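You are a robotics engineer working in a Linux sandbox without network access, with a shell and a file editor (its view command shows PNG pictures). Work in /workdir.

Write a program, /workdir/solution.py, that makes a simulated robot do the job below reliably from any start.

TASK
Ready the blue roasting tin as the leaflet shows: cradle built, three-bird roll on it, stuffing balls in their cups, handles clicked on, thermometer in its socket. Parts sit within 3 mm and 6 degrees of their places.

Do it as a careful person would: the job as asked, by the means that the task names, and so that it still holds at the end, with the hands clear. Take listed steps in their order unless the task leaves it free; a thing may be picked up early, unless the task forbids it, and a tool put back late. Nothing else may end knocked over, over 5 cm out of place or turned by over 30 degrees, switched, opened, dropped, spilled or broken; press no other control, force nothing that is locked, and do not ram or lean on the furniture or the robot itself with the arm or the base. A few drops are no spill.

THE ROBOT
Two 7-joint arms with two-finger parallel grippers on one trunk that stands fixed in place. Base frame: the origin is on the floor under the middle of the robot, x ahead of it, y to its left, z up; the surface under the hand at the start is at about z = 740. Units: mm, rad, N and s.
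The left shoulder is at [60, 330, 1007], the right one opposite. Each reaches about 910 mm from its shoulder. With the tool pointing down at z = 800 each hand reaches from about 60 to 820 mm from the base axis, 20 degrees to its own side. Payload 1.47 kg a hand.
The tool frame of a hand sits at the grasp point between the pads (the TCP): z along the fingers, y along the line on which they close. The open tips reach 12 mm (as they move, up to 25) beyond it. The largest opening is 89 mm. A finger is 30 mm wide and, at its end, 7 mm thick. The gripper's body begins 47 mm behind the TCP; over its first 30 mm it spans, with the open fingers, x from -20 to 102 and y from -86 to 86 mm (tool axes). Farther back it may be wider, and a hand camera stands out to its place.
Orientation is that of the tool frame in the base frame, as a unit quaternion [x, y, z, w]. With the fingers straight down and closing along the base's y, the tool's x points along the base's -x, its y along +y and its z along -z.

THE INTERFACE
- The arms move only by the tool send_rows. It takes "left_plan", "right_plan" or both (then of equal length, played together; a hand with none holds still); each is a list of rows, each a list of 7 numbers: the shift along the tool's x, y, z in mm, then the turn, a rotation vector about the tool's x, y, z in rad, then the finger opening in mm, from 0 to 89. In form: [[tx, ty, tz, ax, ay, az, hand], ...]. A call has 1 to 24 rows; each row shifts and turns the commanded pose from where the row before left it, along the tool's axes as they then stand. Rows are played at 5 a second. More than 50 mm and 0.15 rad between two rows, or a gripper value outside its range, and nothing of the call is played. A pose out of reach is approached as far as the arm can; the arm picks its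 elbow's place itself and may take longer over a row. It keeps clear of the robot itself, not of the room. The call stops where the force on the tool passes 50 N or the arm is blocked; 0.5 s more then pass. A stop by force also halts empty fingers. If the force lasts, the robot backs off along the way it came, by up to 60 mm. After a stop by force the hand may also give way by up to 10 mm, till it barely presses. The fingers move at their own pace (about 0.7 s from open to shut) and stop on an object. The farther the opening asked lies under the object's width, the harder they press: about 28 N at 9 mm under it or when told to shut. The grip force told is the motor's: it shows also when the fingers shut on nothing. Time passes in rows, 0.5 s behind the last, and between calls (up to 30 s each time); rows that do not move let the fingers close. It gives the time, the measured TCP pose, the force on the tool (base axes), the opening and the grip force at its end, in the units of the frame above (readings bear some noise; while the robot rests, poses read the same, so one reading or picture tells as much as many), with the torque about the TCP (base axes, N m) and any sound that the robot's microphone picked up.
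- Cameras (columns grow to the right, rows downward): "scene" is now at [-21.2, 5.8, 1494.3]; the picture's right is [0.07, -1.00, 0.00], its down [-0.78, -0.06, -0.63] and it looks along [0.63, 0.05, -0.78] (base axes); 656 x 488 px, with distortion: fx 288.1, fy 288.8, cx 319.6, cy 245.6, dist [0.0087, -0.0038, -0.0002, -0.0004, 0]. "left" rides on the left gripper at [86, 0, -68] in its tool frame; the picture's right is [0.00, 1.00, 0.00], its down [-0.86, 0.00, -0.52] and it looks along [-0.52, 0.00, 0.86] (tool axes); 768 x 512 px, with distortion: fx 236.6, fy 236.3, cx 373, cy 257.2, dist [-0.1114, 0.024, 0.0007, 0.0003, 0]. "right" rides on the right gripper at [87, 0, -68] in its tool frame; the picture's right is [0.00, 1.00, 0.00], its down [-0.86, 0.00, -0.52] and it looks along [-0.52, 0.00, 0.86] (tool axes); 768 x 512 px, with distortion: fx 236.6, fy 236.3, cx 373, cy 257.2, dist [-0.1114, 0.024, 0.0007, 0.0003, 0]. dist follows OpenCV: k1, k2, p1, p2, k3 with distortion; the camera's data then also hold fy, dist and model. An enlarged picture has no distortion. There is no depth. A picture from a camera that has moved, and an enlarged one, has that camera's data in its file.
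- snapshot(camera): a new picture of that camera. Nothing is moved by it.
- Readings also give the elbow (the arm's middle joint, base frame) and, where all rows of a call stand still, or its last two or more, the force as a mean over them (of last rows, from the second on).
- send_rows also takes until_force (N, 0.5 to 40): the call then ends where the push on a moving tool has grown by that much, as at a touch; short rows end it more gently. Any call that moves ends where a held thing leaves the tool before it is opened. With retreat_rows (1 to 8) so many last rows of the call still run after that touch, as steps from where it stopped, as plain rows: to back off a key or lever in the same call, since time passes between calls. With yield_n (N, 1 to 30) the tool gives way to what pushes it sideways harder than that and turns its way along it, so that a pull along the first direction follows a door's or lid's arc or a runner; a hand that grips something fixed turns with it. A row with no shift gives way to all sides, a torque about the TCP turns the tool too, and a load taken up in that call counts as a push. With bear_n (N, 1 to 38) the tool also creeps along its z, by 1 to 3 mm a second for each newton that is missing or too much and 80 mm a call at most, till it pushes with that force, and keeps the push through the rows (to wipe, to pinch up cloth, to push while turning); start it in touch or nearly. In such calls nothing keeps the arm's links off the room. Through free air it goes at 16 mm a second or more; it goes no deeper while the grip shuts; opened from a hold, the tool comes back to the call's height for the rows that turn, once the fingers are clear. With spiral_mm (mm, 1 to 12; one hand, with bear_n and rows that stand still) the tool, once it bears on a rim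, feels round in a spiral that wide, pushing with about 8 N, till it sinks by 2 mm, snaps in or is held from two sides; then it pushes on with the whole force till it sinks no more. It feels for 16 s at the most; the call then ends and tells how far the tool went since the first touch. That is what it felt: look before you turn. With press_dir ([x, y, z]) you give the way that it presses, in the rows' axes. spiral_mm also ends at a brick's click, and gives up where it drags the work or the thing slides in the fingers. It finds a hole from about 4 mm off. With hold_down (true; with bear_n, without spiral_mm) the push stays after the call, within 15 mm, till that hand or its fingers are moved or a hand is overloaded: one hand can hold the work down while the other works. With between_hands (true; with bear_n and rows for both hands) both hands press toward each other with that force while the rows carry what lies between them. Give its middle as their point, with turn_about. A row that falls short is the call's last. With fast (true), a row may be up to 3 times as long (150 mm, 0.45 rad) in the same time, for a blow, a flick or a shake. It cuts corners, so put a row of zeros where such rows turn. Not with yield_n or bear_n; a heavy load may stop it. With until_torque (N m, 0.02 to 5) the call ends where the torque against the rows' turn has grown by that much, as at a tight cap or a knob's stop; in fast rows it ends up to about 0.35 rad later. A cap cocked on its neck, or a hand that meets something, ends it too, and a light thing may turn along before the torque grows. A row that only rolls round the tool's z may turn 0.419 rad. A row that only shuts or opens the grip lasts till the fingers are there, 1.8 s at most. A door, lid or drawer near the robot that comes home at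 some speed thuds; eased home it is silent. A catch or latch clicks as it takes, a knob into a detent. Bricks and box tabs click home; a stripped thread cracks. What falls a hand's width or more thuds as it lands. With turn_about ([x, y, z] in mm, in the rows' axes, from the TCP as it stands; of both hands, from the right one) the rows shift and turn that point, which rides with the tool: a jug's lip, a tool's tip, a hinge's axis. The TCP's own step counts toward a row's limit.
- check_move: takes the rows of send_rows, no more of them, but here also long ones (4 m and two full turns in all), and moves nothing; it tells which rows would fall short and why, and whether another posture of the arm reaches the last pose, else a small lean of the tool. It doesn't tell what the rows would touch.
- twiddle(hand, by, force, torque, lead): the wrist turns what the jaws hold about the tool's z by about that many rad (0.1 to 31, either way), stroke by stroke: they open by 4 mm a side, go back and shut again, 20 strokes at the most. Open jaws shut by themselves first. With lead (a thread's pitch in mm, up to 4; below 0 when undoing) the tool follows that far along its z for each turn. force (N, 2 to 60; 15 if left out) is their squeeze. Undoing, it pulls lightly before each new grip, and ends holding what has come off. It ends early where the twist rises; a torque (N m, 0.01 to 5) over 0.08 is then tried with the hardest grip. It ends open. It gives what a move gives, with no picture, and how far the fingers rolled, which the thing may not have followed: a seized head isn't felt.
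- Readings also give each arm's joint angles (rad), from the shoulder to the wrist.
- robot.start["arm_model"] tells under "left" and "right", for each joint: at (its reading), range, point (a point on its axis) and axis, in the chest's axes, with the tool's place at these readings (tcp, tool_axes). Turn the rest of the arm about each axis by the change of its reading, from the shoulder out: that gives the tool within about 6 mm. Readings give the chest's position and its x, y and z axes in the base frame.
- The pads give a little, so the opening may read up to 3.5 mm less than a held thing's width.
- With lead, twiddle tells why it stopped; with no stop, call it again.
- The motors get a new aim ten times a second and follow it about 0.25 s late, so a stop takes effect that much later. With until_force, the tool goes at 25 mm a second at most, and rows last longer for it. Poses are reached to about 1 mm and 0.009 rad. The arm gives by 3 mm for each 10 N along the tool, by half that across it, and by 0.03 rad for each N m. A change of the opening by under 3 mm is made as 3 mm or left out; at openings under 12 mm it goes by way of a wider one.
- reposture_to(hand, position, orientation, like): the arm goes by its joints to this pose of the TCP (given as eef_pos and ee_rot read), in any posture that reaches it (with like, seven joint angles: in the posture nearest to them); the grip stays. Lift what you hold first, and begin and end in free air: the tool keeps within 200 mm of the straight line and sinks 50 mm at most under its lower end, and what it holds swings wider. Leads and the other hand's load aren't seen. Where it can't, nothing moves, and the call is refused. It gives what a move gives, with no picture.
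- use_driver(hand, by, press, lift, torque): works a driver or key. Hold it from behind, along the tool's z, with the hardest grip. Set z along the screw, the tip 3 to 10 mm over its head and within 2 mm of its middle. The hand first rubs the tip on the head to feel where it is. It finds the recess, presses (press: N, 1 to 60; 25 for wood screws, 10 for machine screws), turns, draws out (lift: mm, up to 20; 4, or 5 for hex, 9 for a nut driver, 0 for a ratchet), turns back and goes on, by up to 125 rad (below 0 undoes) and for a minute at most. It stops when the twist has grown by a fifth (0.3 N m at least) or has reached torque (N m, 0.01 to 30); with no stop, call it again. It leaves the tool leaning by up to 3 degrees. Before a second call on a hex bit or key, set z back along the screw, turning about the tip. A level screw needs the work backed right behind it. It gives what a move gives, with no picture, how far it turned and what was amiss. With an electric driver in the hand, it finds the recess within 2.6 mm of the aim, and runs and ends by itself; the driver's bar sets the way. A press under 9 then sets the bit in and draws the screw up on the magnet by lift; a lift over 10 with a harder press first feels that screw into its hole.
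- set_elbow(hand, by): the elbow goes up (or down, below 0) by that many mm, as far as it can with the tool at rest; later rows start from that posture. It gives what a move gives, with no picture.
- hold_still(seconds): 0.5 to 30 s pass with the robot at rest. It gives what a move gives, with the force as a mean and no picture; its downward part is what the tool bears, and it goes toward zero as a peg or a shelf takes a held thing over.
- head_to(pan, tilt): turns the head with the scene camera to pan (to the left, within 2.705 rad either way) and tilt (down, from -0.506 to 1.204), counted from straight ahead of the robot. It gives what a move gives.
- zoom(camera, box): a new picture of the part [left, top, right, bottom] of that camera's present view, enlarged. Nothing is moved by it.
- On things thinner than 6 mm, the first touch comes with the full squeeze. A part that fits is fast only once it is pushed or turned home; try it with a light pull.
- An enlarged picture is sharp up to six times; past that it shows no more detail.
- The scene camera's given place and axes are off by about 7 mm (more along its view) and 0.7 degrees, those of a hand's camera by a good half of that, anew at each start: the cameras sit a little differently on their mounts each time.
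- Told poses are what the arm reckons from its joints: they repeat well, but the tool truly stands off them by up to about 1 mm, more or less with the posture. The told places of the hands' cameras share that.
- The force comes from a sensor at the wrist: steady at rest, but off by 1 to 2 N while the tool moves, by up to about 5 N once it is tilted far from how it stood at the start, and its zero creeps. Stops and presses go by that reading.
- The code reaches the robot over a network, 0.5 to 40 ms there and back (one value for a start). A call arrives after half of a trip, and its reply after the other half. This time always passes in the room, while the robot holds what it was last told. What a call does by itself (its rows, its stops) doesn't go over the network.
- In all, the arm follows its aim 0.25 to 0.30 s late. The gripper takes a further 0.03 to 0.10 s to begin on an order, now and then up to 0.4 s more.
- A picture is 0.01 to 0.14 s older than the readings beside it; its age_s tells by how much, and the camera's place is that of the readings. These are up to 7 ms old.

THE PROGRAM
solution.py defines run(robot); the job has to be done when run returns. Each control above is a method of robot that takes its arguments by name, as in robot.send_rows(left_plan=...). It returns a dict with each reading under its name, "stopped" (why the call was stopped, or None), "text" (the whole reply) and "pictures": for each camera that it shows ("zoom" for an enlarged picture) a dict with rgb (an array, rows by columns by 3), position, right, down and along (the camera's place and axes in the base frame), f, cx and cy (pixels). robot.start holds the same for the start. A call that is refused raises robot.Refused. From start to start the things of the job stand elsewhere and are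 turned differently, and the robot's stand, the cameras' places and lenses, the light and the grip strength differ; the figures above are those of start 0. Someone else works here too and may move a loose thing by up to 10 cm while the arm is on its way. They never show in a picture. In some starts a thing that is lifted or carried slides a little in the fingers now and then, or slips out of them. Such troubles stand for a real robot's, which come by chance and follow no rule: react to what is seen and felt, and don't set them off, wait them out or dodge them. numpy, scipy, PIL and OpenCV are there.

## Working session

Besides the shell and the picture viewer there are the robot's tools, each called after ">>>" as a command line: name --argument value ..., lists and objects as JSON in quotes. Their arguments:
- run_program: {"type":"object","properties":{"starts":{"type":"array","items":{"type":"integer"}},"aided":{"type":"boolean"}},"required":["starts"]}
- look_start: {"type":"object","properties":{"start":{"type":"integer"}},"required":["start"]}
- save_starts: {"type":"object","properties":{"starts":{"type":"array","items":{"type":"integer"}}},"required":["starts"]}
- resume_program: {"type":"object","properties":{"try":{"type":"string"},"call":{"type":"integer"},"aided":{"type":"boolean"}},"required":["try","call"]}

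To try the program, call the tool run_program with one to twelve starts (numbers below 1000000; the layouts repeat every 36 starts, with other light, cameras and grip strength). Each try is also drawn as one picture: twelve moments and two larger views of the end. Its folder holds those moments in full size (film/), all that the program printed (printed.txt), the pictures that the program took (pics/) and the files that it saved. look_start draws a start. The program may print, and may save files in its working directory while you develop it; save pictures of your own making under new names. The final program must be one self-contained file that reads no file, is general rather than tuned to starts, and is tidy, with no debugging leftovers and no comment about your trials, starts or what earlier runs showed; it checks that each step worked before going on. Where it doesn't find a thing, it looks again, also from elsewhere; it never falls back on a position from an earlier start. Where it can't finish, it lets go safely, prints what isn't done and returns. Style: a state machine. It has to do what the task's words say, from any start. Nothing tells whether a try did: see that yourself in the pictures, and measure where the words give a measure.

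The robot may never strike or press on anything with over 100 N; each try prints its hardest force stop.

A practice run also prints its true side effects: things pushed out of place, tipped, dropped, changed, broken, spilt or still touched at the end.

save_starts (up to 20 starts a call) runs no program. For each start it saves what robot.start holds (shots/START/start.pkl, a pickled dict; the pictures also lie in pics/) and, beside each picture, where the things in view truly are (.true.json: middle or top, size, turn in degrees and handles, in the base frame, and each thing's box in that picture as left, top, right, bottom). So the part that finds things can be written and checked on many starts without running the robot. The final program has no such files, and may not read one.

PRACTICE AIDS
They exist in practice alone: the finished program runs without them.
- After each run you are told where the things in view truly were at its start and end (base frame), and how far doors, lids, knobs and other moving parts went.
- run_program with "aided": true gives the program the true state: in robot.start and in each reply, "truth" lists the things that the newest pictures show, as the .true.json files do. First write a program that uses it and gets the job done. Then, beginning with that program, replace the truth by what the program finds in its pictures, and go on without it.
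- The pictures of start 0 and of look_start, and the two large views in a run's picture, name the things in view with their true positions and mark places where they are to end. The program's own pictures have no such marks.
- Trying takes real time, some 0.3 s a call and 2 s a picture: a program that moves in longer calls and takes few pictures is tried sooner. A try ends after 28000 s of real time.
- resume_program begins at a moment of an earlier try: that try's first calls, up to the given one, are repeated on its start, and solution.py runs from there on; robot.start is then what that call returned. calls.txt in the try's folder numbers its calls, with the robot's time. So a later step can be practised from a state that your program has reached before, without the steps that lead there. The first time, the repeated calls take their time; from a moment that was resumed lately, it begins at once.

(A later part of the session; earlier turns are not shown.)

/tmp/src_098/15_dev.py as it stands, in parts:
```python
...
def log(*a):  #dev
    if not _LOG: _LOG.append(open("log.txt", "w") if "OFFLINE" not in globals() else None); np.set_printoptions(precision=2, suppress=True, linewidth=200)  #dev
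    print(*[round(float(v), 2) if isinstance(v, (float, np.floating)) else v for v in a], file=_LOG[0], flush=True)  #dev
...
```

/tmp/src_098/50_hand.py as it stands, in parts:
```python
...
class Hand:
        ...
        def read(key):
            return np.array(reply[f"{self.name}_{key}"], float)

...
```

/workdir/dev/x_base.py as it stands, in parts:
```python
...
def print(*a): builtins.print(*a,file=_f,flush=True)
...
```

```bash
cd /workdir && n=$(grep -n "^move .* thermometer" runs/098_start204/log.txt | head -1 | cut -d: -f1); sed -n "$n,$((n+130))p" runs/098_start204/log.txt | grep -v "^play\|in view" | sed 's/ q \[[^]]*\]//; s/ e \[[^]]*\]//; s/ M \[[^]]*\]//' | cut -c1-190 | head -90; cat dev/fits.py | head -40
```

```text
move right thermometer (815.8 -96.5 789.5 yaw 31.0 z 0.316 0.146 -0.938) -> (439.4 -113.4 789.5 yaw -54.5 z 0.044 0.420 -0.906) False
== AIM
    l t 1139.7 [ 519.49  200.47 1100.03] F [ 0.2  0.3 -0.1] gap 28.1 0.1  
    l t 1141.4 [ 229.99  359.97 1200.03] F [0.6 0.  0.1] gap 28.1 0.0  
    r t 1143.9 [ 519.67 -201.81 1100.73] F [-0.7 -0.2  0.9] gap 36.7 0.0  
    r t 1148.0 [ 816.07 -145.21  856.8 ] F [-0.5 -0.4  0.9] gap 24.0 0.1  
    zoom 190 [252, 186, 444, 313]
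    r t 1149.8 [ 793.77 -106.81  855.3 ] F [-0.6 -0.3  1. ] gap 24.0 0.0  
    zoom 191 [321, 185, 514, 313]
  fit thermometer (825.7 -92.1 759.8 yaw -49.1 z -0.498 0.867 -0.024) moved [-0.23  0.24 -0.14  0.38 -0.62 -0.  ] proof 0.73
  fit thermometer (825.7 -92.0 759.9 yaw -44.8 z -0.498 0.867 -0.017) moved [-0.36  0.22 -0.07  0.43 -1.02  0.  ] proof 0.71
== GRASP
    r t 1155.9 [ 805.77 -102.01  819.  ] F [-0.5 -0.5  1. ] gap 24.0 0.1  
    zoom 192 [330, 216, 524, 346]
  fit thermometer (825.8 -92.1 759.8 yaw -49.1 z -0.496 0.868 -0.024) moved [-0.   -0.12 -0.04  0.18  0.    0.  ] proof 0.68
    r t 1158.8 [815.37 -96.71 789.9 ] F [-0.5 -0.3  0.9] gap 24.0 0.1  
    r t 1159.7 [815.37 -96.61 790.  ] F [-0.5 -0.2  1.2] gap 13.9 24.4  
held [ 0.04  0.52  0.3   0.12  0.04 -0.11]
    zoom 193 [332, 225, 553, 372]
  fit thermometer (824.1 -91.4 758.8 yaw 30.5 z -0.490 0.871 -0.025) moved [-1.3   0.3   0.42 -0.5   0.23  0.  ] proof 0.48
  in hand [-1.08 -0.64  1.02 -0.39  0.04  0.39]
== LIFT
    r t 1161.6 [815.37 -96.31 839.7 ] F [-0.5 -0.3  0.5] gap 13.9 24.8  
    zoom 194 [332, 225, 553, 372]
  fit thermometer (825.0 -90.6 811.2 yaw 30.5 z -0.490 0.871 -0.025) moved [ 2.56 -1.38 -0.    0.    0.    0.  ] proof 0.54
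  in hand [ 0.85 -0.64 -1.15 -0.39  0.04  0.39]
  fit thermometer (825.0 -90.6 811.3 yaw 30.5 z -0.490 0.871 -0.025) moved [ 2.65 -1.44  0.    0.    0.    0.  ] proof 0.54
  in hand [ 0.92 -0.64 -1.24 -0.39  0.04  0.39]
  slid? [0.46 0.54 0.54]
== CARRY
checkpoint 86 call 683
    r t 1164.8 [ 637.28 -104.45  839.41] F [-0.6 -0.2  0.7] gap 13.9 24.5  
    r t 1168.0 [ 439.45 -113.6   839.78] F [-0.7  0.1  0.8] gap 13.9 25.5  
    zoom 195 [332, 225, 553, 372]
  fit thermometer (440.4 -98.2 810.5 yaw -60.0 z 0.838 0.482 0.257) moved [-0.3   0.39  0.    0.    0.    0.  ] proof 0.11
  fit thermometer (431.6 -92.1 828.0 yaw -60.0 z 0.838 0.482 0.257) moved [-10.04 -17.72   0.     0.     0.     0.  ] proof 0.16
  slid? [0.11 0.11 0.11]
== SEAT
checkpoint 87 call 686
    r t 1170.5 [ 439.55 -113.6   797.48] F [-0.8  0.1  1. ] gap 13.9 24.0  
    r t 1173.2 [ 439.35 -113.4   789.88] F [-0.8  0.1  1.5] gap 13.9 24.9 stopped in row 10 (right hand): the force on the tool changed by as much as was asked; the 
seat height 0.14 error [-0.03  0.12]
== RELEASE
checkpoint 88 call 688
    r t 1174.2 [ 439.35 -113.4   789.78] F [-0.9  0.   1.2] gap 18.0 0.1  
    r t 1175.7 [ 437.45 -124.    812.08] F [-0.7  0.2  1.1] gap 18.0 0.1  
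    r t 1177.4 [ 435.45 -143.2   852.68] F [-0.9  0.2  1.1] gap 18.0 0.0  
== CHOOSE
checkpoint 89 call 691
move right thermometer (448.7 -95.3 774.9 yaw 30.2 z -0.467 -0.271 -0.842) -> (614.8 19.8 837.6 yaw 90.0 z -0.000 0.669 -0.743) True
== AIM
    r t 1180.4 [ 467.89 -129.6   844.26] F [-1.   0.   1.3] gap 49.9 0.0  
    r t 1183.2 [ 503.8  -114.79  833.63] F [-0.6 -0.2  1.2] gap 49.9 0.1  
    zoom 196 [207, 184, 398, 311]
    r t 1185.0 [480.6  -76.19 833.63] F [-0.4 -0.3  1.2] gap 49.9 0.1  
    zoom 197 [279, 184, 469, 310]
  fit thermometer (440.4 -102.4 757.7 yaw -59.5 z 0.830 0.490 0.267) moved [ 2.03  2.39 -2.3   0.15 -0.37  0.  ] proof 0.26
  fit thermometer (442.0 -102.0 758.7 yaw -58.8 z 0.799 0.486 0.354) moved [ 2.5   1.89 -0.5   5.43 -1.08 -0.  ] proof 0.28
== GRASP
    r t 1187.7 [459.9  -90.48 802.53] F [-0.6 -0.1  1.2] gap 49.9 0.1  
    zoom 198 [273, 211, 474, 344]
  fit thermometer (444.1 -100.3 759.7 yaw -58.6 z 0.797 0.489 0.354) moved [-0.36  0.    2.87 -0.   -0.18 -0.  ] proof 0.29
    r t 1190.5 [445.3  -99.78 776.33] F [-0.4 -0.1  1.3] gap 49.9 0.2  
    r t 1191.7 [445.3  -99.78 776.23] F [-0.4 -0.2  1.3] gap 38.4 22.3  
held [ 0.3   0.12 -0.15  0.08 -0.06  0.01]
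    zoom 199 [269, 251, 478, 390]
  fit thermometer (442.1 -102.1 760.5 yaw 30.7 z 0.799 0.484 0.356) moved [-1.46 -0.36  0.61  0.02 -0.21 -0.  ] proof 0.73
  in hand [-0.58  0.38 -1.48  0.09  0.14  0.02]
== LIFT
    r t 1193.5 [444.7  -99.58 826.43] F [-0.4 -0.1  0.7] gap 38.4 21.6  
    zoom 200 [269, 251, 478, 390]
  fit thermometer (441.0 -102.3 810.8 yaw 30.6 z 0.814 0.493 0.307) moved [-0.32  0.   -0.55 -0.    2.98 -0.  ] proof 0.74
  in hand [-0.27  0.38 -1.51  0.1  -2.84  0.02]
  fit thermometer (440.9 -102.3 810.8 yaw 30.6 z 0.816 0.494 0.298) moved [-0.34  0.   -0.57  0.    3.47  0.  ] proof 0.74
  in hand [-0.15  0.38 -1.56  0.1  -3.33  0.02]
  slid? [0.66 0.74 0.74]
== CARRY
checkpoint 90 call 703
    r t 1196.8 [523.91 -45.47 853.18] F [-0.7  0.   0.8] gap 38.4 22.0  
    r t 1200.0 [614.91  16.62 884.52] F [-0.8  0.4  1.2] gap 38.4 21.9  
elbow 199.74
    r t 1201.5 [615.71  15.93 885.02] F [-0.7  0.3  1.2] gap 38.4 22.4  
    zoom 201 [141, 23, 602, 330]
  fit tin (614.9 159.8 740.1 yaw -90.0 z -0.000 -0.002 1.000) moved [ 0.7   0.14  0.05  0.01  0.11 -0.  ] proof 0.84
    zoom 202 [269, 251, 478, 390]
  fit thermometer (615.8 29.5 875.8 yaw 90.0 z 0.005 -0.005 1.000) moved [ 0.02  0.    0.21 -0.   -0.38 -0.  ] proof 0.66
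  in hand [-0.55  0.38 -1.6   0.09  0.52  0.02]
  fit thermometer (615.8 29.5 875.9 yaw 90.0 z 0.005 -0.006 1.000) moved [ 0.03  0.    0.24 -0.   -0.42 -0.  ] proof 0.66
  in hand [-0.54  0.38 -1.61  0.09  0.56  0.02]
  slid? [0.64 0.66 0.66]
import sys; sys.path.insert(0,'/workdir/dev')
import v; v.log=lambda *a:None
from v import *
import os,re
KINDS={k.name:k for k in (TIN,FRAME,ROD,ROLL,BALL,HANDLE,THERMOMETER,STAND,TRAY,ROLL.squashed)}
def rundir(r): return os.path.basename(sorted(glob.glob(f'/workdir/runs/{r}*'))[0])
def fits(r): return pickle.load(open(f'/workdir/runs/{rundir(r)}/fits.pkl','rb'))
def pic(r,n,pose=None):
    d=rundir(r); z=zooms(d); own=len(re.findall(r'^ +zoom \d+ ',open(f'/workdir/runs/{d}/log.txt').read(),re.M)); p=load(d+'/',z[len(z)-own+n])
    if pose is not None: p.pose=pose
    return p
if __name__=='__main__':
    # fits.py RUN W COLS zoomnumbers...
    r=sys.argv[1]; F=fits(r); ims=[]
    for a in sys.argv[4:]:
        n=int(a.rstrip('x')); items=[]; p=pic(r,n)
        for name,nums,poses,T,proof in F:
            if n in nums: p.pose=poses[nums.index(n)]; items.append((KINDS[name].shape,T))
        im=draw(p,[] if a.endswith('x') else items[-3:],max(1,int(sys.argv[2])/768),0.75); cv2.putText(im,a,(5,25),0,0.8,(255,255,255),2); ims.append(cv2.resize(im,(int(sys.argv[2]),int(sys.argv[2])*2//3),interpolation=cv2.INTER_AREA))
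    if os.path.exists('/workdir/m1.png'): os.remove('/workdir/m1.png')
    sheet(ims,int(sys.argv[3]))
```

```bash
cd /workdir && cat src/27_kinds.py
```

```text
def fingertips(gap):
    """How far the fingertips reach beyond the tool's origin at an opening."""
    return np.sqrt(55 ** 2 - (gap / 2 - 9) ** 2) - 30


@dataclass(eq=False)
class Grip:
    """A pose of the tool in a thing's frame, and how wide it leaves the thing. A rough grip only serves to shift it.

    The fingers go deeper by sink unless they touch the floor first, as their rounded ends would squeeze a thin thing out."""

    pose: np.ndarray
    width: float
    cost: float = 0.0
    rough: bool = False
    sink: float = 0.0


@dataclass(eq=False)
class Kind:
    """A sort of thing.

    rests: the ways it lies on a floor at z = 0, under the sign by which it is then first noticed.
    period: the turn on the floor after which it looks the same. proof: the least support that counts as seen.
    twins: moves that leave it the same. The fingers come wider than a grip's width by margin, shut under it by bite and let
    go by slack. squeeze: the light grip force that food is held with. squashed: how it looks in the fingers, if they change it.
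    sidestep leads from one close look at it to the next (tool axes). tumbles: more ways it may lie after a fall.
    lays: the ways it is laid down on the table between two moves, the handiest first; its last rest if none are given.
    alike: moves after which it looks much the same from above.
    leeway: how much farther than usual it may seem off its place, where it is hard to measure or its seat holds it."""

    name: str
    shape: Shape
    rests: dict
    period: float
    colour: str = ""
    proof: float = 0.4
    count: int = 1
    twins: list = ()
    grips: list = ()
    margin: float = 10.0
    bite: float = 10.0
    slack: float = 10.0
    squeeze: float = None
    squashed: "Kind" = None
    spin_axis: int = None
    sidestep: tuple = (0, 45, 0)
    tumbles: list = ()
    lays: list = ()
    alike: list = ()
    leeway: float = 0.0

    def __post_init__(self):
        self.lays = self.lays or [T for some in self.rests.values() for T in some][-1:]

    def locate(self, pictures, T, span, grain=0.7):
        span = np.array(span, float)
        if self is BALL:
            return locate_ball(pictures, T, span)
        if self.spin_axis is not None:
            span[3 + self.spin_axis] = 0
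        return locate(pictures, self.shape, T, span, grain)


@dataclass(eq=False)
class Thing:
    kind: Kind
    pose: np.ndarray

    @property
    def skin(self):
        return carry(self.pose, self.kind.shape.skin)

    @property
    def solids(self):
        return self.kind.shape.solids_at(self.pose)


def grips(width, depth, pitches=(0,), rolls=(0,), offsets=(0,), alongs=(0,), at=np.eye(4), cost=0.0, rough=False, sink=0.0):
    """Grips from above that close along y, the fingertips depth beyond the point at.

    alongs move that point along the thing's x, and offsets move the fingers along the tool's."""
    return [Grip(at @ shift(along) @ turn(X, 180) @ turn(Y, pitch) @ turn(X, roll) @ shift(offset, 0, depth - fingertips(width)),
                 width, cost + 0.03 * abs(offset + along) + 0.01 * abs(roll), rough, sink)
            for pitch, roll, offset, along in itertools.product(pitches, rolls, offsets, alongs)]


def spins(axis, angles, flips=(np.eye(4),)):
    return [turn(axis, angle) @ flip for angle in angles for flip in flips]


def handle_grips(pitch, roll):
    """Rough grips all along a handle, with the lowest corner of the open fingers just over the floor."""
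    slope = np.abs((turn(Y, pitch) @ turn(X, roll))[2, :3])
    return grips(18, min((6 - slope[:2] @ (15, 21)) / slope[2], 0), (pitch,), (roll,), alongs=(0, 28, -28, 52, -52),
                 at=shift(pitch / 3), cost=0.02 * abs(pitch) + 0.05 * abs(roll), rough=True, sink=2)


HANDLE_SLANTS = [*itertools.product((0, 20, -20, 35, -35), (0, 10, -10)), (50, 0), (-50, 0), (0, 17), (0, -17)]
FINGERS, IN_STAND = fingers_shape(), shift(0, 0, 68)
FACE_UP, ABOUT_TO_FALL_FACE_UP = shift(0, 0, 7.5), shift(0, 0, 13) @ turn(X, 40)
POST_GRIPS = [grip for y, k, (pitch, z, offset, depth) in itertools.product((52.3, -52.3), (1, -1), (
    (0, 62, 0, 4), (25, 66, 0, 8), (45, 63, -15, 3), (55, 64, -15, 2.6), (80, 66, 0, -0.5), (100, 66, 0, -0.5),
    (120, 56, 15, 2.4), (135, 56, 15, 3)))
    for grip in grips(11, depth, (k * pitch,), offsets=(k * offset,), at=shift(0, y, z), rough=True, sink=2)]
EDGE_GRIPS = [grip for k in (1, -1)
              for grip in grips(42.3, 2, at=shift(0, 0, 21.1) @ turn(Y, 90 * k) @ turn(Z, 90), cost=1.0, rough=True, sink=2)]
ROOM = Kind("table", room_shape(), {}, 360)
LEAFLET = Kind("leaflet", leaflet_shape(), {}, 360)
TIN = Kind("tin", tin_shape(), {"blue": [np.eye(4)]}, 180, "blue", 0.3)
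TRAY = Kind("tray", tray_shape(), {"white": [np.eye(4)]}, 90, "white")
STAND = Kind("stand", stand_shape(), {"brown": [np.eye(4)]}, 0, "brown", 0.5)
FRAME = Kind("frame", frame_shape(), {"rack": [shift(0, 0, 8)]}, 180, proof=0.36, count=2, twins=HALF_TURNS,
             grips=grips(6, 0, (0, 8, 16, -8, -16), at=flat(0, 0, 19, 90)) + POST_GRIPS + EDGE_GRIPS, margin=14, slack=14,
             lays=[np.eye(4), shift(0, 0, 3) @ turn(Y, 90)],
             tumbles=[shift(0, 0, z) @ turn(Y, tilt) for z, tilt in ((1, 0), (3, 25), (3, 50), (3, 70), (3.5, 90), (22, 104))])
ROD = Kind("rod", rod_shape(), {"rack": [shift(0, 0, 19.5)], "lines": [shift(0, 0, 6)]}, 180, proof=0.28, count=5,
           twins=spins(X, range(-30, 31, 5), HALF_TURNS),
           grips=grips(6.5, 7, (0, 10, -10), sink=1.5) + grips(6.5, 4.5, (0, 10, -10, 20, -20), cost=2.0, sink=3)
           + grips(6.5, 4.5, (0, 15, -15), alongs=(20, -20, 40, -40, 60, -60), rough=True, sink=3)
           + grips(6.5, 2, (10, -10), alongs=(0, 40, -40), cost=3.0, rough=True, sink=3),
           margin=9, slack=9, spin_axis=0, tumbles=[shift(0, 0, z) @ turn(Y, tilt) for z, tilt in ((40, 0), (28, 12), (28, -12))])
ROLL = Kind("roll", roll_shape(), {"meat": [shift(0, 0, 28.3)]}, 180, "meat", 0.3,
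            twins=spins(X, range(-20, 21, 5), HALF_TURNS),
            grips=grips(46.5, 11) + grips(46.5, 10.3, (10, -10), cost=0.5) + grips(46.5, 9.5, (20, -20), cost=1.5),
            margin=24, bite=1.5, slack=15, squeeze=4.3, spin_axis=0, leeway=1.2, tumbles=[shift(0, 0, 60)],
            alike=[shift(27.4 * strings) for strings in (1, -1, 2, -2)],
            squashed=Kind("squashed roll", squashed_roll_shape(), {}, 180, proof=0.3, spin_axis=0))
BALL = Kind("ball", Sphere(15.5), {"crust": [shift(0, 0, 15.3)]}, 0, "crust", 0.45, count=8,
            twins=spins(Z, range(0, 360, 15)),
            grips=grips(31, 5, (0, 4, 7, 10, 16, 23, 30, -10), (0, 8, -8), (0, 4, -4))
            + grips(31, 3.5, (0, 4, 7, 10, 20), (15, -15, 21, -21), (0, 4), cost=0.5)
            + grips(31, 5, (38,), rough=True) + grips(31, 3.5, (45, 50, 55), rough=True),
            margin=11, bite=2.6, slack=6, squeeze=2.3, sidestep=(-70, 0, 0), leeway=1.0, tumbles=[shift(0, 0, 50)])
HANDLE = Kind("handle", handle_shape(), {"red": [FACE_UP]}, 180, "red", 0.5, count=2, twins=HALF_TURNS,
              grips=grips(18, 0, (0, 10, -10, 20, -20)) + grips(15, -2.5, (0, 8, -8), at=turn(X, 90), rough=True)
              + [grip for pitch, roll in HANDLE_SLANTS for grip in handle_grips(pitch, roll)],
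              slack=5, leeway=np.inf, lays=[FACE_UP, ABOUT_TO_FALL_FACE_UP], alike=[turn(X, 90)],
              tumbles=[shift(0, 0, 9) @ turn(X, 90), *(shift(0, 0, z) @ turn(Y, tilt) for z, tilt in ((45, 0), (25, 15), (25, -15)))])
THERMOMETER = Kind("thermometer", thermometer_shape(),
                   {"corners": [shift(0, 0, 19.4) @ turn(Y, 90), shift(0, 0, 20.5) @ turn(Y, 74.7)]}, 360, proof=0.28,
                   twins=spins(Z, range(0, 360, 10)),
                   grips=grips(39, 6, (0, 10, 20, 30))
                   + grips(39, 7, (-22, -30, -38, -45, -52), offsets=(0, 6), cost=0.5)
                   + grips(39, 7, (36, 42, 48), offsets=(0, -6, 6), cost=0.5)
                   + grips(39, 5, (60, -60, 75, -75, 90, -90, 105, -105, 120, -120), rough=True)
                   + grips(13, -7, (0, 20, -20), at=turn(X, 90), rough=True)
                   + [grip for z in (-24, -36) for grip in grips(8, 5, (0, 15, -15, 30, -30, 45, -45), (0, 12, -12),
                                                                 at=shift(0, 0, z) @ turn(Y, 90), cost=1.0, rough=True)],
                   margin=11, slack=5, spin_axis=2, leeway=1.5,
                   tumbles=[IN_STAND, shift(0, 0, 6.7) @ turn(Y, 180), shift(0, 0, 25) @ turn(Y, 125)])
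PARTS = FRAME, ROD, ROLL, BALL, HANDLE, THERMOMETER


class Rack:
    """The rack in which all the parts of a kind lie side by side: its own kind, their kind as one row, their slots."""

    def __init__(self, kind, shape, slots):
        self.kind, row = Kind("rack", shape, {}, 180), Shape()
        self.slots = [slot @ kind.rests["rack"][0] for slot in slots]
        for slot in self.slots:
            row.add(kind.shape, slot)
        self.row = Kind(kind.name + "s", row, {"rack": [np.eye(4)]}, 180, proof=kind.proof)


RACKS = {FRAME: Rack(FRAME, rack_shape((45, 50), (17, 31), 21), [shift(x) for x in (-24, 24)]),
         ROD: Rack(ROD, rack_shape((70, 77), (55, 65), 24), [shift(0, y) for y in range(-64, 65, 32)])}


@dataclass(eq=False)
class Place:
    """Where a part belongs in the tin's frame; part is what sits there.

    Where the fingers have no room farther down, the part is let go of drop mm higher. It goes in from entry mm above that."""

    kind: Kind
    pose: np.ndarray
    entry: float
    drop: float = 0.0
    part: Thing = None


def leaflet_steps():
    """The places of all parts, in the leaflet's order. Places in one list may be filled in any order."""
    rods = [Place(ROD, shift(0, y, TIN_FLOOR + z), 14) for y, z in NOTCHES]
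    return [[Place(FRAME, shift(x, 0, TIN_FLOOR), 20) for x in (SLOT_X, -SLOT_X)],
            rods[:1], rods[1:3], rods[3:],
            [Place(ROLL, shift(0, 0, TIN_FLOOR + 59.4), 3)],
            [Place(BALL, shift(x, y, TIN_FLOOR + 15.3), 3) for x, y in CUPS],
            [Place(HANDLE, flat(x, 0, TIN_FLOOR + 75.2 + 7.5, 90), 6, 6) for x in (SLOT_X, -SLOT_X)],
            [Place(THERMOMETER, shift(SOCKET_X, 0, TIN_FLOOR + 63.6), 14, 17.4)]]
```

```bash
cd /workdir && python3 dev/fits.py 098_start204 500 3 194 195x 197 199 200 202 201 203 204x 2>&1 | tail -3
```

```text
(no output)
```

View /workdir/m1.png

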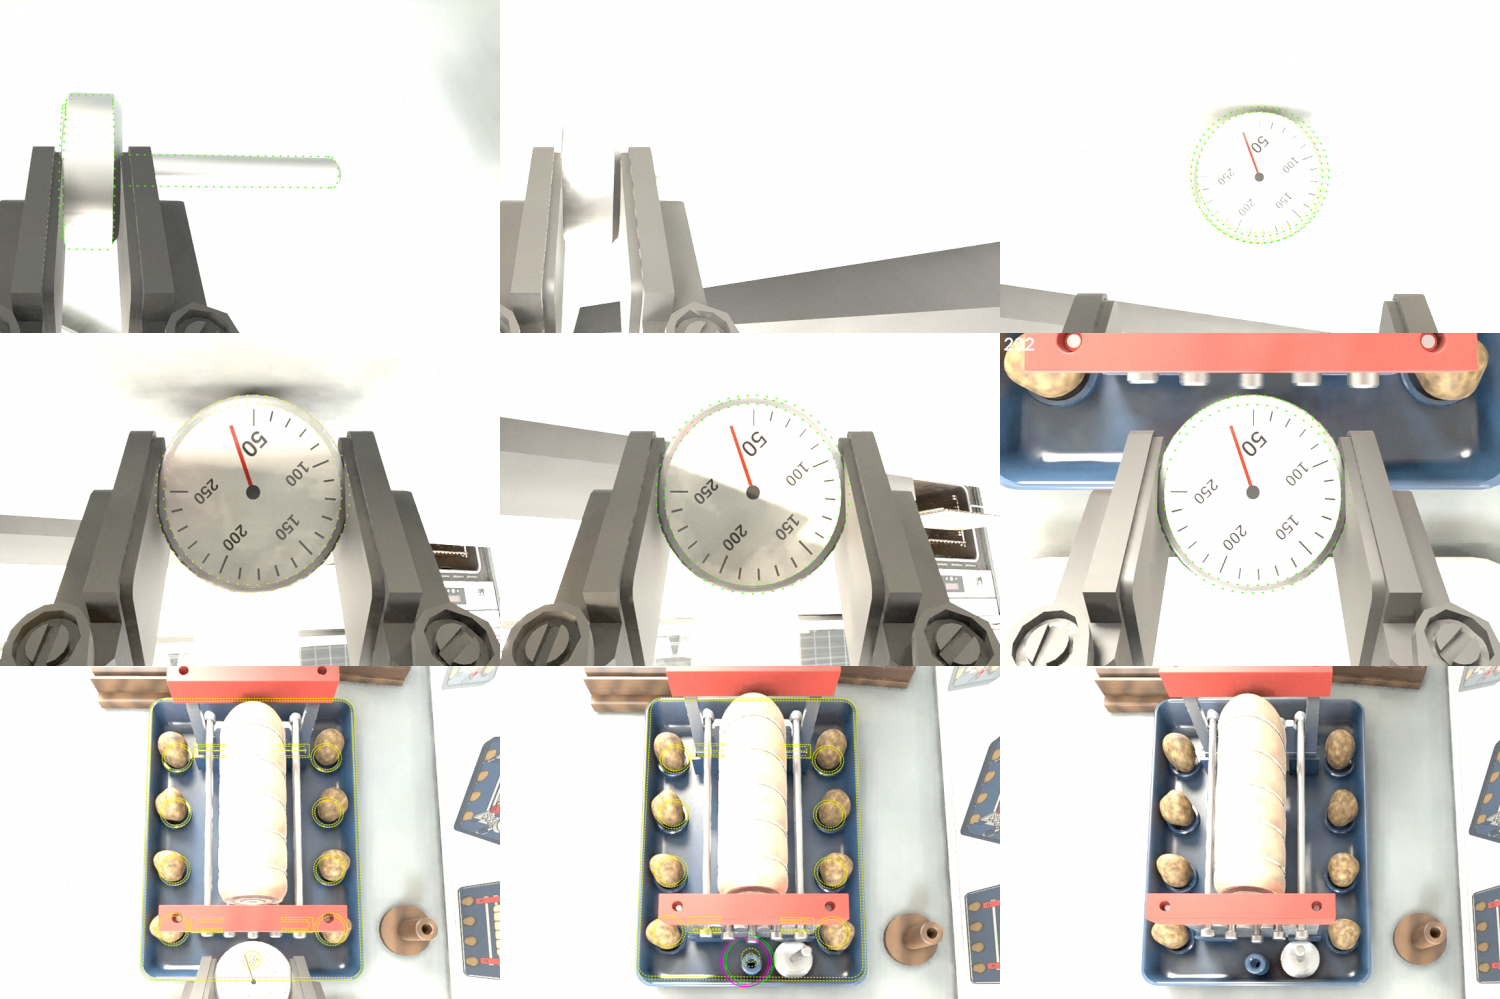

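```bash
cd /workdir && sed -n 1,135p src/60_world.py; grep -n "SOCKET\|def thermometer_shape" -A6 src/25_parts.py | head -50
```

```text
# ---------------------------------------------------------------- what is known about the table

class Setback(Exception):
    """A step didn't work out."""


class World:
    """Poses are in the base frame, but that of the held part is in the tool frame.

    doubts are finds that a close look did not bear out. sightings counts close looks at the tin where it now stands."""

    def __init__(self, hands=()):
        self.hands, self.steps = hands, leaflet_steps()
        self.room = Thing(ROOM, flat(230, 570, TABLE, 0))
        self.tin = self.tray = self.stand = self.held = None
        self.leaflets, self.racks, self.loose, self.doubts = [], {}, [], []
        self.lumps, self.cached, self.sightings = np.zeros((0, 3)), (None, None), 0

    @property
    def places(self):
        return [place for step in self.steps for place in step]

    @property
    def placed(self):
        return [place.part for place in self.places if place.part]

    def due(self):
        """The next place to fill: of the empty ones in the first unfinished step, the hardest to reach."""
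        def distance(place):
            return min(np.linalg.norm((self.tin.pose @ place.pose)[:3, 3] - shoulder(side)) for side in (1, -1))

        empty = ([place for place in step if not place.part] for step in self.steps)
        return max(next(filter(None, empty), []), key=distance, default=None)

    def missing(self, kind):
        return kind.count - sum(thing.kind is kind for thing in (*self.placed, *self.loose, self.held) if thing)

    def mistakes(self):
        return [thing for thing in self.doubts if sum(overlap(thing, other) for other in self.doubts) > 1]

    def things(self, without=None):
        things = self.room, *self.leaflets, *self.racks.values(), self.tin, self.tray, self.stand, *self.placed, *self.loose
        return [thing for thing in things if thing and thing is not without]

    def clutter(self, without=None):
        things = self.things(without)
        state = (len(self.lumps), *(thing.pose.tobytes() for thing in things))
        if state != self.cached[0]:
            self.cached = state, Clutter(np.concatenate([self.lumps] + [thing.skin for thing in things]))
        return self.cached[1]

    def bounds(self):
        """The corners of the part of the table on which the kit may lie."""
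        return self.room.pose[:2, 3] + [10, -980], self.room.pose[:2, 3] + [770, -10]

    def in_tin(self, point):
        return (np.abs(carry(inverse(self.tin.pose), point)[:2]) < (148, 108)).all()

    def floor(self, point):
        on_tray = self.tray and (np.abs(carry(inverse(self.tray.pose), point)[:2]) < 116).all()
        return TABLE + TIN_FLOOR * bool(on_tray or self.in_tin(point))

    def move_tin(self, T):
        self.tin.pose = flat(*T[:2, 3], TABLE, yaw_of(T))
        for place in self.places:
            if place.part:
                place.part.pose = self.tin.pose @ place.pose

    def install(self, thing, place):
        self.loose.remove(thing)
        place.part, thing.pose = thing, self.tin.pose @ place.pose

    def shade(self, pictures, thing):
        """Tells the pictures what may stand between them and the thing."""
        near = [other for other in self.things(thing) if np.linalg.norm(other.pose[:3, 3] - thing.pose[:3, 3]) < 290]
        for picture in pictures:
            picture.screens = [*picture.fingers, *(solid for other in near for solid in other.solids)]
            if self.held and picture.fingers and thing.kind not in (self.held.kind, self.held.kind.squashed):
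                picture.screens += list(self.held.kind.shape.solids_at(picture.tool @ self.held.pose))

    def fit(self, pictures, thing, *spans, moves=()):
        """The thing's pose by close pictures, or None if they don't bear it out.

        A later span, or the thing after one of the moves, has to fit clearly better."""
        kind, best, needed = thing.kind, None, thing.kind.proof
        self.shade(pictures, thing)
        for way, span in itertools.product((np.eye(4), *moves), spans):
            T, proof = kind.locate(pictures, thing.pose @ way, (np.reshape(span, (2, 3)) @ np.abs(way[:3, :3]).round()).ravel())
            log("  fit", kind.name, pv(T), "moved", untwist(inverse(thing.pose) @ T), "proof", proof)  #dev
            _FITS.append((kind.name, [p.number for p in pictures], [p.pose for p in pictures], T, proof))  #dev
            if proof > needed:
                best, needed = T, proof + 0.07
        return best

    def find_room(self, picture, span):
        T, proof = locate([picture], ROOM.shape, self.room.pose, [span, span, 0, 0, 0, 0], 1.0)
        log("room", pv(T), proof)  #dev
        if proof < 0.2:
            raise Setback("the table's edges are not in sight")
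        return T

    def find_leaflets(self, view):
        T, proof = locate([view.picture], LEAFLET.shape, self.room.pose @ shift(608, -430), [100, 100, 0, 0, 0, 3], 1.5)
        log("leaflet", pv(T), proof)  #dev
        if proof < 0.4:
            raise Setback("the leaflet is not in sight")
        self.leaflets = [Thing(LEAFLET, T), Thing(LEAFLET, T @ shift(-12, -715))]

    def find_tin(self, view):
        if self.tin and self.in_view(view, self.tin, 1.5):
            return
        found = view.hunt(TIN, *self.bounds(), wipe=False)
        if not found:
            raise Setback("the tin is not in sight")
        ends, self.sightings = [found[0].pose @ flip for flip in HALF_TURNS], 0
        if self.placed:
            self.move_tin(min(ends, key=lambda T: apart(T, self.tin.pose)[1]))
        else:
            self.tin = Thing(TIN, max(ends, key=lambda T: support([view.picture], TIN.shape, T)))
        log("tin", pv(self.tin.pose))  #dev

    def share_shown(self, pictures, thing):
        """How much of the thing's outline is in these pictures and not hidden by something else."""
        def count(framed):
            return sum(len(picture.outline(thing.kind.shape, thing.pose, framed=framed)[0]) for picture in pictures)

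        self.shade(pictures, thing)
        shown = count(True)
        for picture in pictures:
            picture.screens = []
        return shown / max(count(False), 1)

    def in_view(self, view, thing, share):
        """Whether the view shows the thing about where it is thought to be, with that share of the usual proof."""
        self.shade([view.whole], thing)
8:SLOT_X, SOCKET_X, TIN_FLOOR = 95.0, 129.3, 4.0
9-
10-
11-def tin_shape():
12-    """Origin on the table under the middle, x toward the thermometer's socket."""
13-    s = Shape(3.0)
14-    for radius, (k, (x, y)) in itertools.product((15, 12), enumerate([(135, 95), (95, 135)] * 2)):
--
31:    s.cylinder(9.6, 3, 34.2, shift(SOCKET_X), rims=())
32:    return s.circle(8.5, 36, shift(SOCKET_X)).circle(4.3, 34.2, shift(SOCKET_X))
33-
34-
35-def frame_shape():
36-    """Origin in the middle of the lower edge, x across the plate."""
37-    s = Shape(2.0)
38-    half = [(57.8, 0), (57.8, 75.2), (47.85, 75.2), (46.05, 38.7), (37.5, 38.7), (37.5, 44.1), (34.75, 48.3),
--
64:def thermometer_shape():
65-    """Origin in the middle of the head, the stem along -z."""
66-    return Shape(2.0).cylinder(19.5, -5.7, 5.7).circle(17.7, 6.7).cylinder(4, -63, -5.7, rims=(0,))
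67-
68-
69-def stand_shape():
70-    return Shape(2.0).cylinder(28, 0, 5).cylinder(11, 5, 33).circle(4.4, 32)
```

```bash
cd /workdir && cat > dev/thermo_stats.py <<'EOF'
import glob,re,os
for d in sorted(glob.glob('/workdir/runs/0[4-9]*_start*')):
    f=d+'/log.txt'
    if not os.path.exists(f): continue
    L=open(f).read().split('\n')
    idx=[i for i,l in enumerate(L) if l.startswith('move') and ' thermometer ' in l and l.endswith('True')]
    for i in idx:
        out=[];st=''
        for l in L[i+1:]:
            if l.startswith('move'): break
            if l.startswith('=='): st=l[3:]
            m=re.match(r'  fit thermometer \((\S+) (\S+) (\S+) yaw \S+ z \S+ \S+ (\S+)\).*proof (\S+)',l)
            if m and st in('AIM',): out.append(f'{m[3]}/{m[4]}@{m[5]}')
            if l.startswith('  in hand') and st=='GRASP': out.append('H'+re.sub(' +',' ',l[9:]))
            if l.startswith('entered'): out.append('E'+re.sub(' +',' ',l[10:])[:14])
            if l.startswith('seat height'): out.append('h'+l.split()[2])
            if l.startswith('SETBACK'): out.append('!'+l[8:40]); break
            if l.startswith('SLID'): out.append('SLID')
        z=re.findall(r'z \S+ \S+ (\S+)\)',L[i])
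        print(os.path.basename(d)[:3]+'_'+os.path.basename(d)[9:],z[1],' '.join(out))
EOF
python3 dev/thermo_stats.py | cut -c1-170
```

```text
040_0 -0.809 760.2/0.268@0.85 760.3/0.253@0.85 H [-0.94 0.1 0.89 0.09 0.73 0.12] E (0.0, 0.0) h-3.24
040_1 -0.927 760.3/0.254@0.65 760.3/0.255@0.65 H [-1.13 -0. 0.16 0.01 -0.63 -0.06] E (0.0, 0.0) h-2.72 !the thermometer doesn't sit righ
040_1 -1.000 807.3/1.000@0.75 807.4/1.000@0.75 H [ 0.79 0.21 -0.95 0.29 0.25 -0.02] E (0.0, 0.0) h-4.27
040_11 -0.743 760.2/0.253@0.85 760.2/0.240@0.86 H [-0.03 0.05 -0.23 -0.01 -0.02 -0.02] E (0.0, 0.0) h-3.44 !the thermometer doesn't sit righ
040_11 -1.000 807.8/1.000@0.69 808.4/0.997@0.76 H [-0.29 0.39 -0.61 -0.08 -0.06 -0.22] E (0.0, 0.0) h-4.43
040_12 -0.809 760.3/0.265@0.81 760.2/0.267@0.81 H [-0.08 0.14 0.31 0.22 0.18 -0.25] E (0.0, 0.0) h-3.72
040_16 -0.927 759.7/0.250@0.65 760.3/0.254@0.62 H [ 0.55 0.32 -0.64 -0.09 -0.75 0.11] E (0.0, 0.0) h-2.34
040_17 -0.985 808.2/1.000@0.75 808.7/1.000@0.75 H [-0.22 0.04 -0.39 0.07 0.43 -0.03] E (0.0, 0.0) h-3.13
040_2 -0.809 760.1/0.260@0.84 760.2/0.260@0.84 H [-0.26 0.04 -0.3 -0.1 0.56 0.19] E (0.0, 0.0) h-3.11
040_5 -0.707 759.9/0.267@0.72 759.8/0.266@0.72 H [ 0.04 -0. -0.29 0.03 0.12 -0.03] E (0.0, 0.0) h-2.59
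040_7 -0.809 759.9/0.262@0.78 759.9/0.253@0.78 H [-0.19 0.36 0.22 0.19 0.48 -0.05] E [1.6 0. ] h0.19
040_9 -0.809 760.5/0.262@0.8 760.5/0.265@0.81 H [-1.13 0.43 1.33 -0.01 0.25 -0.01] E [-1.6 0. ] h-3.36
042_10 -0.743 !there is no clear way for the ar
042_10 -0.616 760.2/0.265@0.69 760.2/0.266@0.69 H [-0.95 0.19 0.33 0.11 0.17 -0.14] E (0.0, 0.0) h-2.41 !the thermometer doesn't sit righ
042_10 -1.000 806.7/1.000@0.87 806.7/1.000@0.88 H [-0.43 -0.04 -0.18 -0.27 -0.1 0.34] E (0.0, 0.0) h-3.69
042_13 -0.788 759.1/0.268@0.62 759.2/0.268@0.62 H [ 1.57 0.19 -2.46 -0.05 -0.68 0.08] E (0.0, 0.0) h-1.55
042_15 -0.809 760.0/0.271@0.84 759.7/0.297@0.85 H [ 0.55 0.29 0.26 0.03 0.42 -0.16] E (0.0, 0.0) h-3.18
042_3 -0.743 760.7/0.254@0.85 760.8/0.238@0.86 H [-0.62 0.3 0.16 0.05 0.38 0.06] E (0.0, 0.0) h-3.04
042_4 -0.809 760.5/0.264@0.84 760.8/0.217@0.84 H [-0.27 0.22 1.05 0.07 0.6 0.22] E (0.0, 0.0) h-2.28
042_8 -0.940 808.5/1.000@0.81 808.6/1.000@0.82 H [-0.08 0.13 0.71 0.2 0.63 -0.07] E (0.0, 0.0) h-2.42
053_18 -0.809 760.3/0.260@0.86 760.3/0.251@0.86 H [0.25 0.26 0.64 0.07 0.43 0.08] E (0.0, 0.0) h-2.5
053_19 -0.809 760.8/0.260@0.85 760.9/0.240@0.84 H [-0.82 0.36 1.08 0.47 0.34 0.28] E (0.0, 0.0) h-3.19
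053_22 -0.809 759.9/0.267@0.81 759.8/0.281@0.81 H [ 0.58 0.14 -0.44 0.1 0.17 0.34] E (0.0, 0.0) h-4.1
053_23 -0.743 760.2/0.255@0.82 760.2/0.251@0.82 H [-1.37 0.11 -0.02 0.03 -0.23 0.27] E (0.0, 0.0) h-2.4
053_24 -0.743 759.9/0.256@0.79 760.0/0.255@0.79 H [ 0.12 0.25 -0.07 0.32 -0.17 0.15] E (0.0, 0.0) h-2.38
053_25 -0.669 759.6/-0.041@0.76 759.7/-0.060@0.75 H [-0.51 0.17 0.56 0.05 -0.04 0.16] E (0.0, 0.0) h-2.44 !the thermometer doesn't sit righ
053_25 -1.000 807.5/1.000@0.66 808.1/0.997@0.69 H [ 0.31 -0.03 -0.31 -0.1 0.05 -0.11] E [-0.8 -1.39] h-4.08
053_26 -0.743 759.7/0.260@0.85 759.9/0.251@0.85 H [-0.34 0.15 -0.72 -0.04 -0.19 0.18] E (0.0, 0.0) h-2.59
058_20 -0.809 760.0/0.252@0.81 759.9/0.268@0.82 H [0.02 0.07 0.07 0.03 0.79 0.04] E (0.0, 0.0) h-3.65
060_27 -0.707 759.8/0.266@0.76 759.9/0.264@0.76 H [-0.87 -0.05 1.48 -0. -0.52 -0.2 ] E (0.0, 0.0) h-2.16
060_28 -0.616 759.0/-0.030@0.7 758.9/-0.026@0.7 H [-0.25 0.04 0.59 -0.06 0.31 0.28] E (0.0, 0.0) h-1.35 !the thermometer doesn't sit righ
060_28 -1.000 807.8/1.000@0.68 807.9/1.000@0.68 H [-0.46 0.34 -0.57 0.1 0.07 -0.24] E (0.0, 0.0) h-3.58
060_29 -0.927 759.7/0.256@0.73 759.5/0.259@0.73
060_29 -0.809 760.0/0.262@0.89 759.8/0.279@0.89 H [ 0.21 -0.16 -0.12 -0.06 0.39 0.2 ] E (0.0, 0.0) h-2.75
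060_30 -0.809 760.1/0.263@0.87 760.2/0.244@0.88 H [-0.3 -0.02 -0.85 -0.07 0.71 0.07] E (0.0, 0.0) h-2.64
060_31 -0.809 760.0/0.265@0.89 759.9/0.271@0.89 H [-0.39 0.32 0.42 -0.02 -0.09 0.01] E (0.0, 0.0) h-1.54
060_32 -0.809 759.7/0.258@0.74 759.9/0.283@0.72 H [-0.62 -0.38 -0.06 -0.08 0.29 0.08] E [0.96 2.95] h-2.75
060_34 -0.809 760.8/0.258@0.85 760.9/0.231@0.86 H [-0.17 0.31 0.27 -0.12 0.89 0.12] SLID E (0.0, 0.0) h-2.94
064_36 -0.809 759.7/0.258@0.83 759.7/0.252@0.83 H [-0.59 0.31 0.18 0.02 -0.09 -0.14] E (0.0, 0.0) h-3.18
064_37 -0.927 759.5/0.259@0.77 759.5/0.256@0.78 H [-0. -0.03 -0.99 0.03 -0.48 -0.16] E (0.0, 0.0) h-1.78
064_40 -0.788 !the arm was stopped on its way
064_40 -0.788 758.7/-0.030@0.63 758.5/-0.031@0.63 H [-0.56 0.06 -0.21 0.17 0.25 0.11] SLID h-1.06
064_40 -0.809 759.8/0.265@0.85 759.8/0.265@0.85 H [ 0.16 0.07 -1.13 -0.14 -0.52 0.01] E (0.0, 0.0) h-2.86
064_56 -0.809 760.6/0.260@0.84 760.6/0.257@0.84 H [-0.43 0.36 0.53 0.13 0.51 0.11] E (0.0, 0.0) h-2.64
064_59 -0.809 760.2/0.261@0.81 760.2/0.271@0.81 H [ 0.04 0.06 0.88 0.06 0.69 -0.15] E (0.0, 0.0) h-3.14
064_64 -0.616 759.6/-0.033@0.74 759.6/-0.032@0.74 H [ 0. 0.32 1.01 0.15 0.11 -0.14] E (0.0, 0.0) h-1.3
064_69 -0.809 760.0/0.264@0.9 760.0/0.254@0.9 H [-0.67 0.02 0.67 -0.22 0.06 -0.19] E (0.0, 0.0) h-2.91
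064_70 -0.743 760.6/0.255@0.9 760.7/0.242@0.9 H [-0.56 0.15 0.14 0.03 0.52 -0.06] E (0.0, 0.0) h-3.58
072_49 -0.788 759.3/0.265@0.66 759.1/0.267@0.67 H [-0.51 0.14 0.09 -0.08 0.08 -0.15] E (0.0, 0.0) h-2.34
073_107 -0.616 759.7/-0.034@0.75 759.6/-0.032@0.75 H [-1.19 0.01 0.19 -0.15 -0.45 0.16] E (0.0, 0.0) h-0.22
073_108 -0.809 760.1/0.257@0.84 760.2/0.244@0.84 H [-0.53 -0.13 0.49 -0.32 0.34 -0.07] E (0.0, 0.0) h-2.77
073_110 -0.809 759.9/0.258@0.86 759.9/0.262@0.86 H [-0.26 0.34 0.09 0.21 0.48 0.01] E (0.0, 0.0) h-2.76
073_112 -0.866 764.0/0.296@0.87 763.9/0.364@0.88 H [-0.47 0.21 -1.28 0.1 0.8 0.18] E (0.0, 0.0) h-2.66
073_114 -0.809 760.5/0.263@0.83 760.5/0.261@0.82 H [-0.82 0.23 0.15 0.12 0.38 0.3 ] E (0.0, 0.0) h-3.07
073_121 -0.788 759.5/0.272@0.72 759.5/0.273@0.72 H [ 0.46 0.22 -1.08 0.08 -0.1 -0.12] E (0.0, 0.0) h-2.17
073_136 -0.616 758.3/-0.029@0.69 758.1/-0.028@0.69 H [-0.11 0.21 -0.91 0.12 -0.06 -0.02] E (0.0, 0.0) h-2.58
073_141 -0.809 759.9/0.266@0.86 759.9/0.251@0.86 H [ 0.03 0.33 -0.23 0.19 0.4 0.2 ] E (0.0, 0.0) h-3.6
075_144 -0.809 759.7/0.256@0.88 759.7/0.260@0.88 H [-0.69 0.19 -0.57 0.07 0.73 0.07] E (0.0, 0.0) h-3.09
075_145 -0.927 759.8/0.257@0.72 759.9/0.254@0.72 H [-0.62 -0.06 -0.34 -0.14 -0.31 0.03] E (0.0, 0.0) h-2.33
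075_147 -0.809 760.1/0.263@0.89 760.2/0.260@0.89 H [-0.33 0.12 -0.48 -0.13 0.13 -0.05] E (0.0, 0.0) h-1.82
075_149 -0.707 760.0/0.265@0.77 759.9/0.266@0.77 H [-0.11 0.01 -1.28 -0.18 -0.67 0.29] E (0.0, 0.0) h-3.13
075_150 -0.809 759.9/0.264@0.86 759.9/0.265@0.86 H [-0.12 0.36 -0.5 0.18 0.27 -0.01] E (0.0, 0.0) h-3.36
075_151 -0.743 760.4/0.257@0.88 760.4/0.250@0.88 H [-0.48 0.22 -0.19 -0.16 0.22 -0.08] SLID E [-0.8 1.39] h-3.02
075_153 -0.809 760.6/0.260@0.83 760.6/0.247@0.83 H [-0.5 0.2 0.78 -0.04 0.24 -0.06] E (0.0, 0.0) h-1.86
075_155 -0.809 759.5/0.266@0.88 759.6/0.253@0.88 H [-0.74 0.1 -0.26 -0.09 0.38 0.18] E (0.0, 0.0) h-2.68
075_163 -0.809 760.1/0.263@0.85 759.6/0.313@0.85 H [ 0.41 0.25 -0.42 0.25 0.07 0.09] E (0.0, 0.0) h-2.43
075_167 -0.809 760.5/0.262@0.8 760.2/0.242@0.79 H [ 0.43 0.05 -0.43 0.07 0.47 0.03] E (0.0, 0.0) h-3.05
098_180 -0.809 760.3/0.263@0.88 760.3/0.258@0.88 H [-0.05 0.14 0.19 -0. 0.33 0.12] E (0.0, 0.0) h-3.35
098_185 -0.707 759.9/0.263@0.64 759.9/0.265@0.64 H [-1.29 -0.03 0.07 0.02 -0.15 -0.13] E (0.0, 0.0) h-2.21
098_188 -0.940 808.2/1.000@0.88 808.3/1.000@0.88 H [-0.12 0.06 0.13 0.13 0.57 -0.18] E (0.0, 0.0) h-1.91
098_190 -0.616 759.6/0.263@0.75 759.6/0.264@0.75 H [ 0.07 -0.09 -0.58 -0.35 -0.44 0.17] SLID E (0.0, 0.0) h-2.14
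098_192 -0.809 760.3/0.264@0.85 760.3/0.258@0.85 H [ 0.06 0.27 -0.04 -0.02 0.46 0.23] E (0.0, 0.0) h-3.86
098_194 -0.707 759.5/0.266@0.66 759.5/0.268@0.66 H [ 0.17 0.06 0.24 -0.2 0.16 -0.08] E (0.0, 0.0) h-2.93
098_196 -0.927 759.1/0.256@0.78 759.1/0.258@0.78 H [ 0.54 -0. -0.05 -0.08 -0.35 -0.11] E (0.0, 0.0) h-2.61
098_199 -0.809 759.7/0.266@0.88 759.6/0.277@0.88 H [-0.5 0.22 -0.43 0.32 1. 0.14] E (0.0, 0.0) h-2.62
098_204 -0.743 757.7/0.267@0.26 758.7/0.354@0.28 H [-0.58 0.38 -1.48 0.09 0.14 0.02] E [-3.1 0. ] h4.11 !the thermometer doesn't sit righ
098_209 -0.809 760.2/0.262@0.85 760.3/0.257@0.85 H [ 0.43 0.04 0.13 0. -0.02 0.16] E (0.0, 0.0) h-3.21
098_215 -0.616 759.2/-0.028@0.68 756.6/-0.131@0.66 H [ 0.23 0.18 0.38 0.04 0.2 -0.07] E (0.0, 0.0) h-1.6
```

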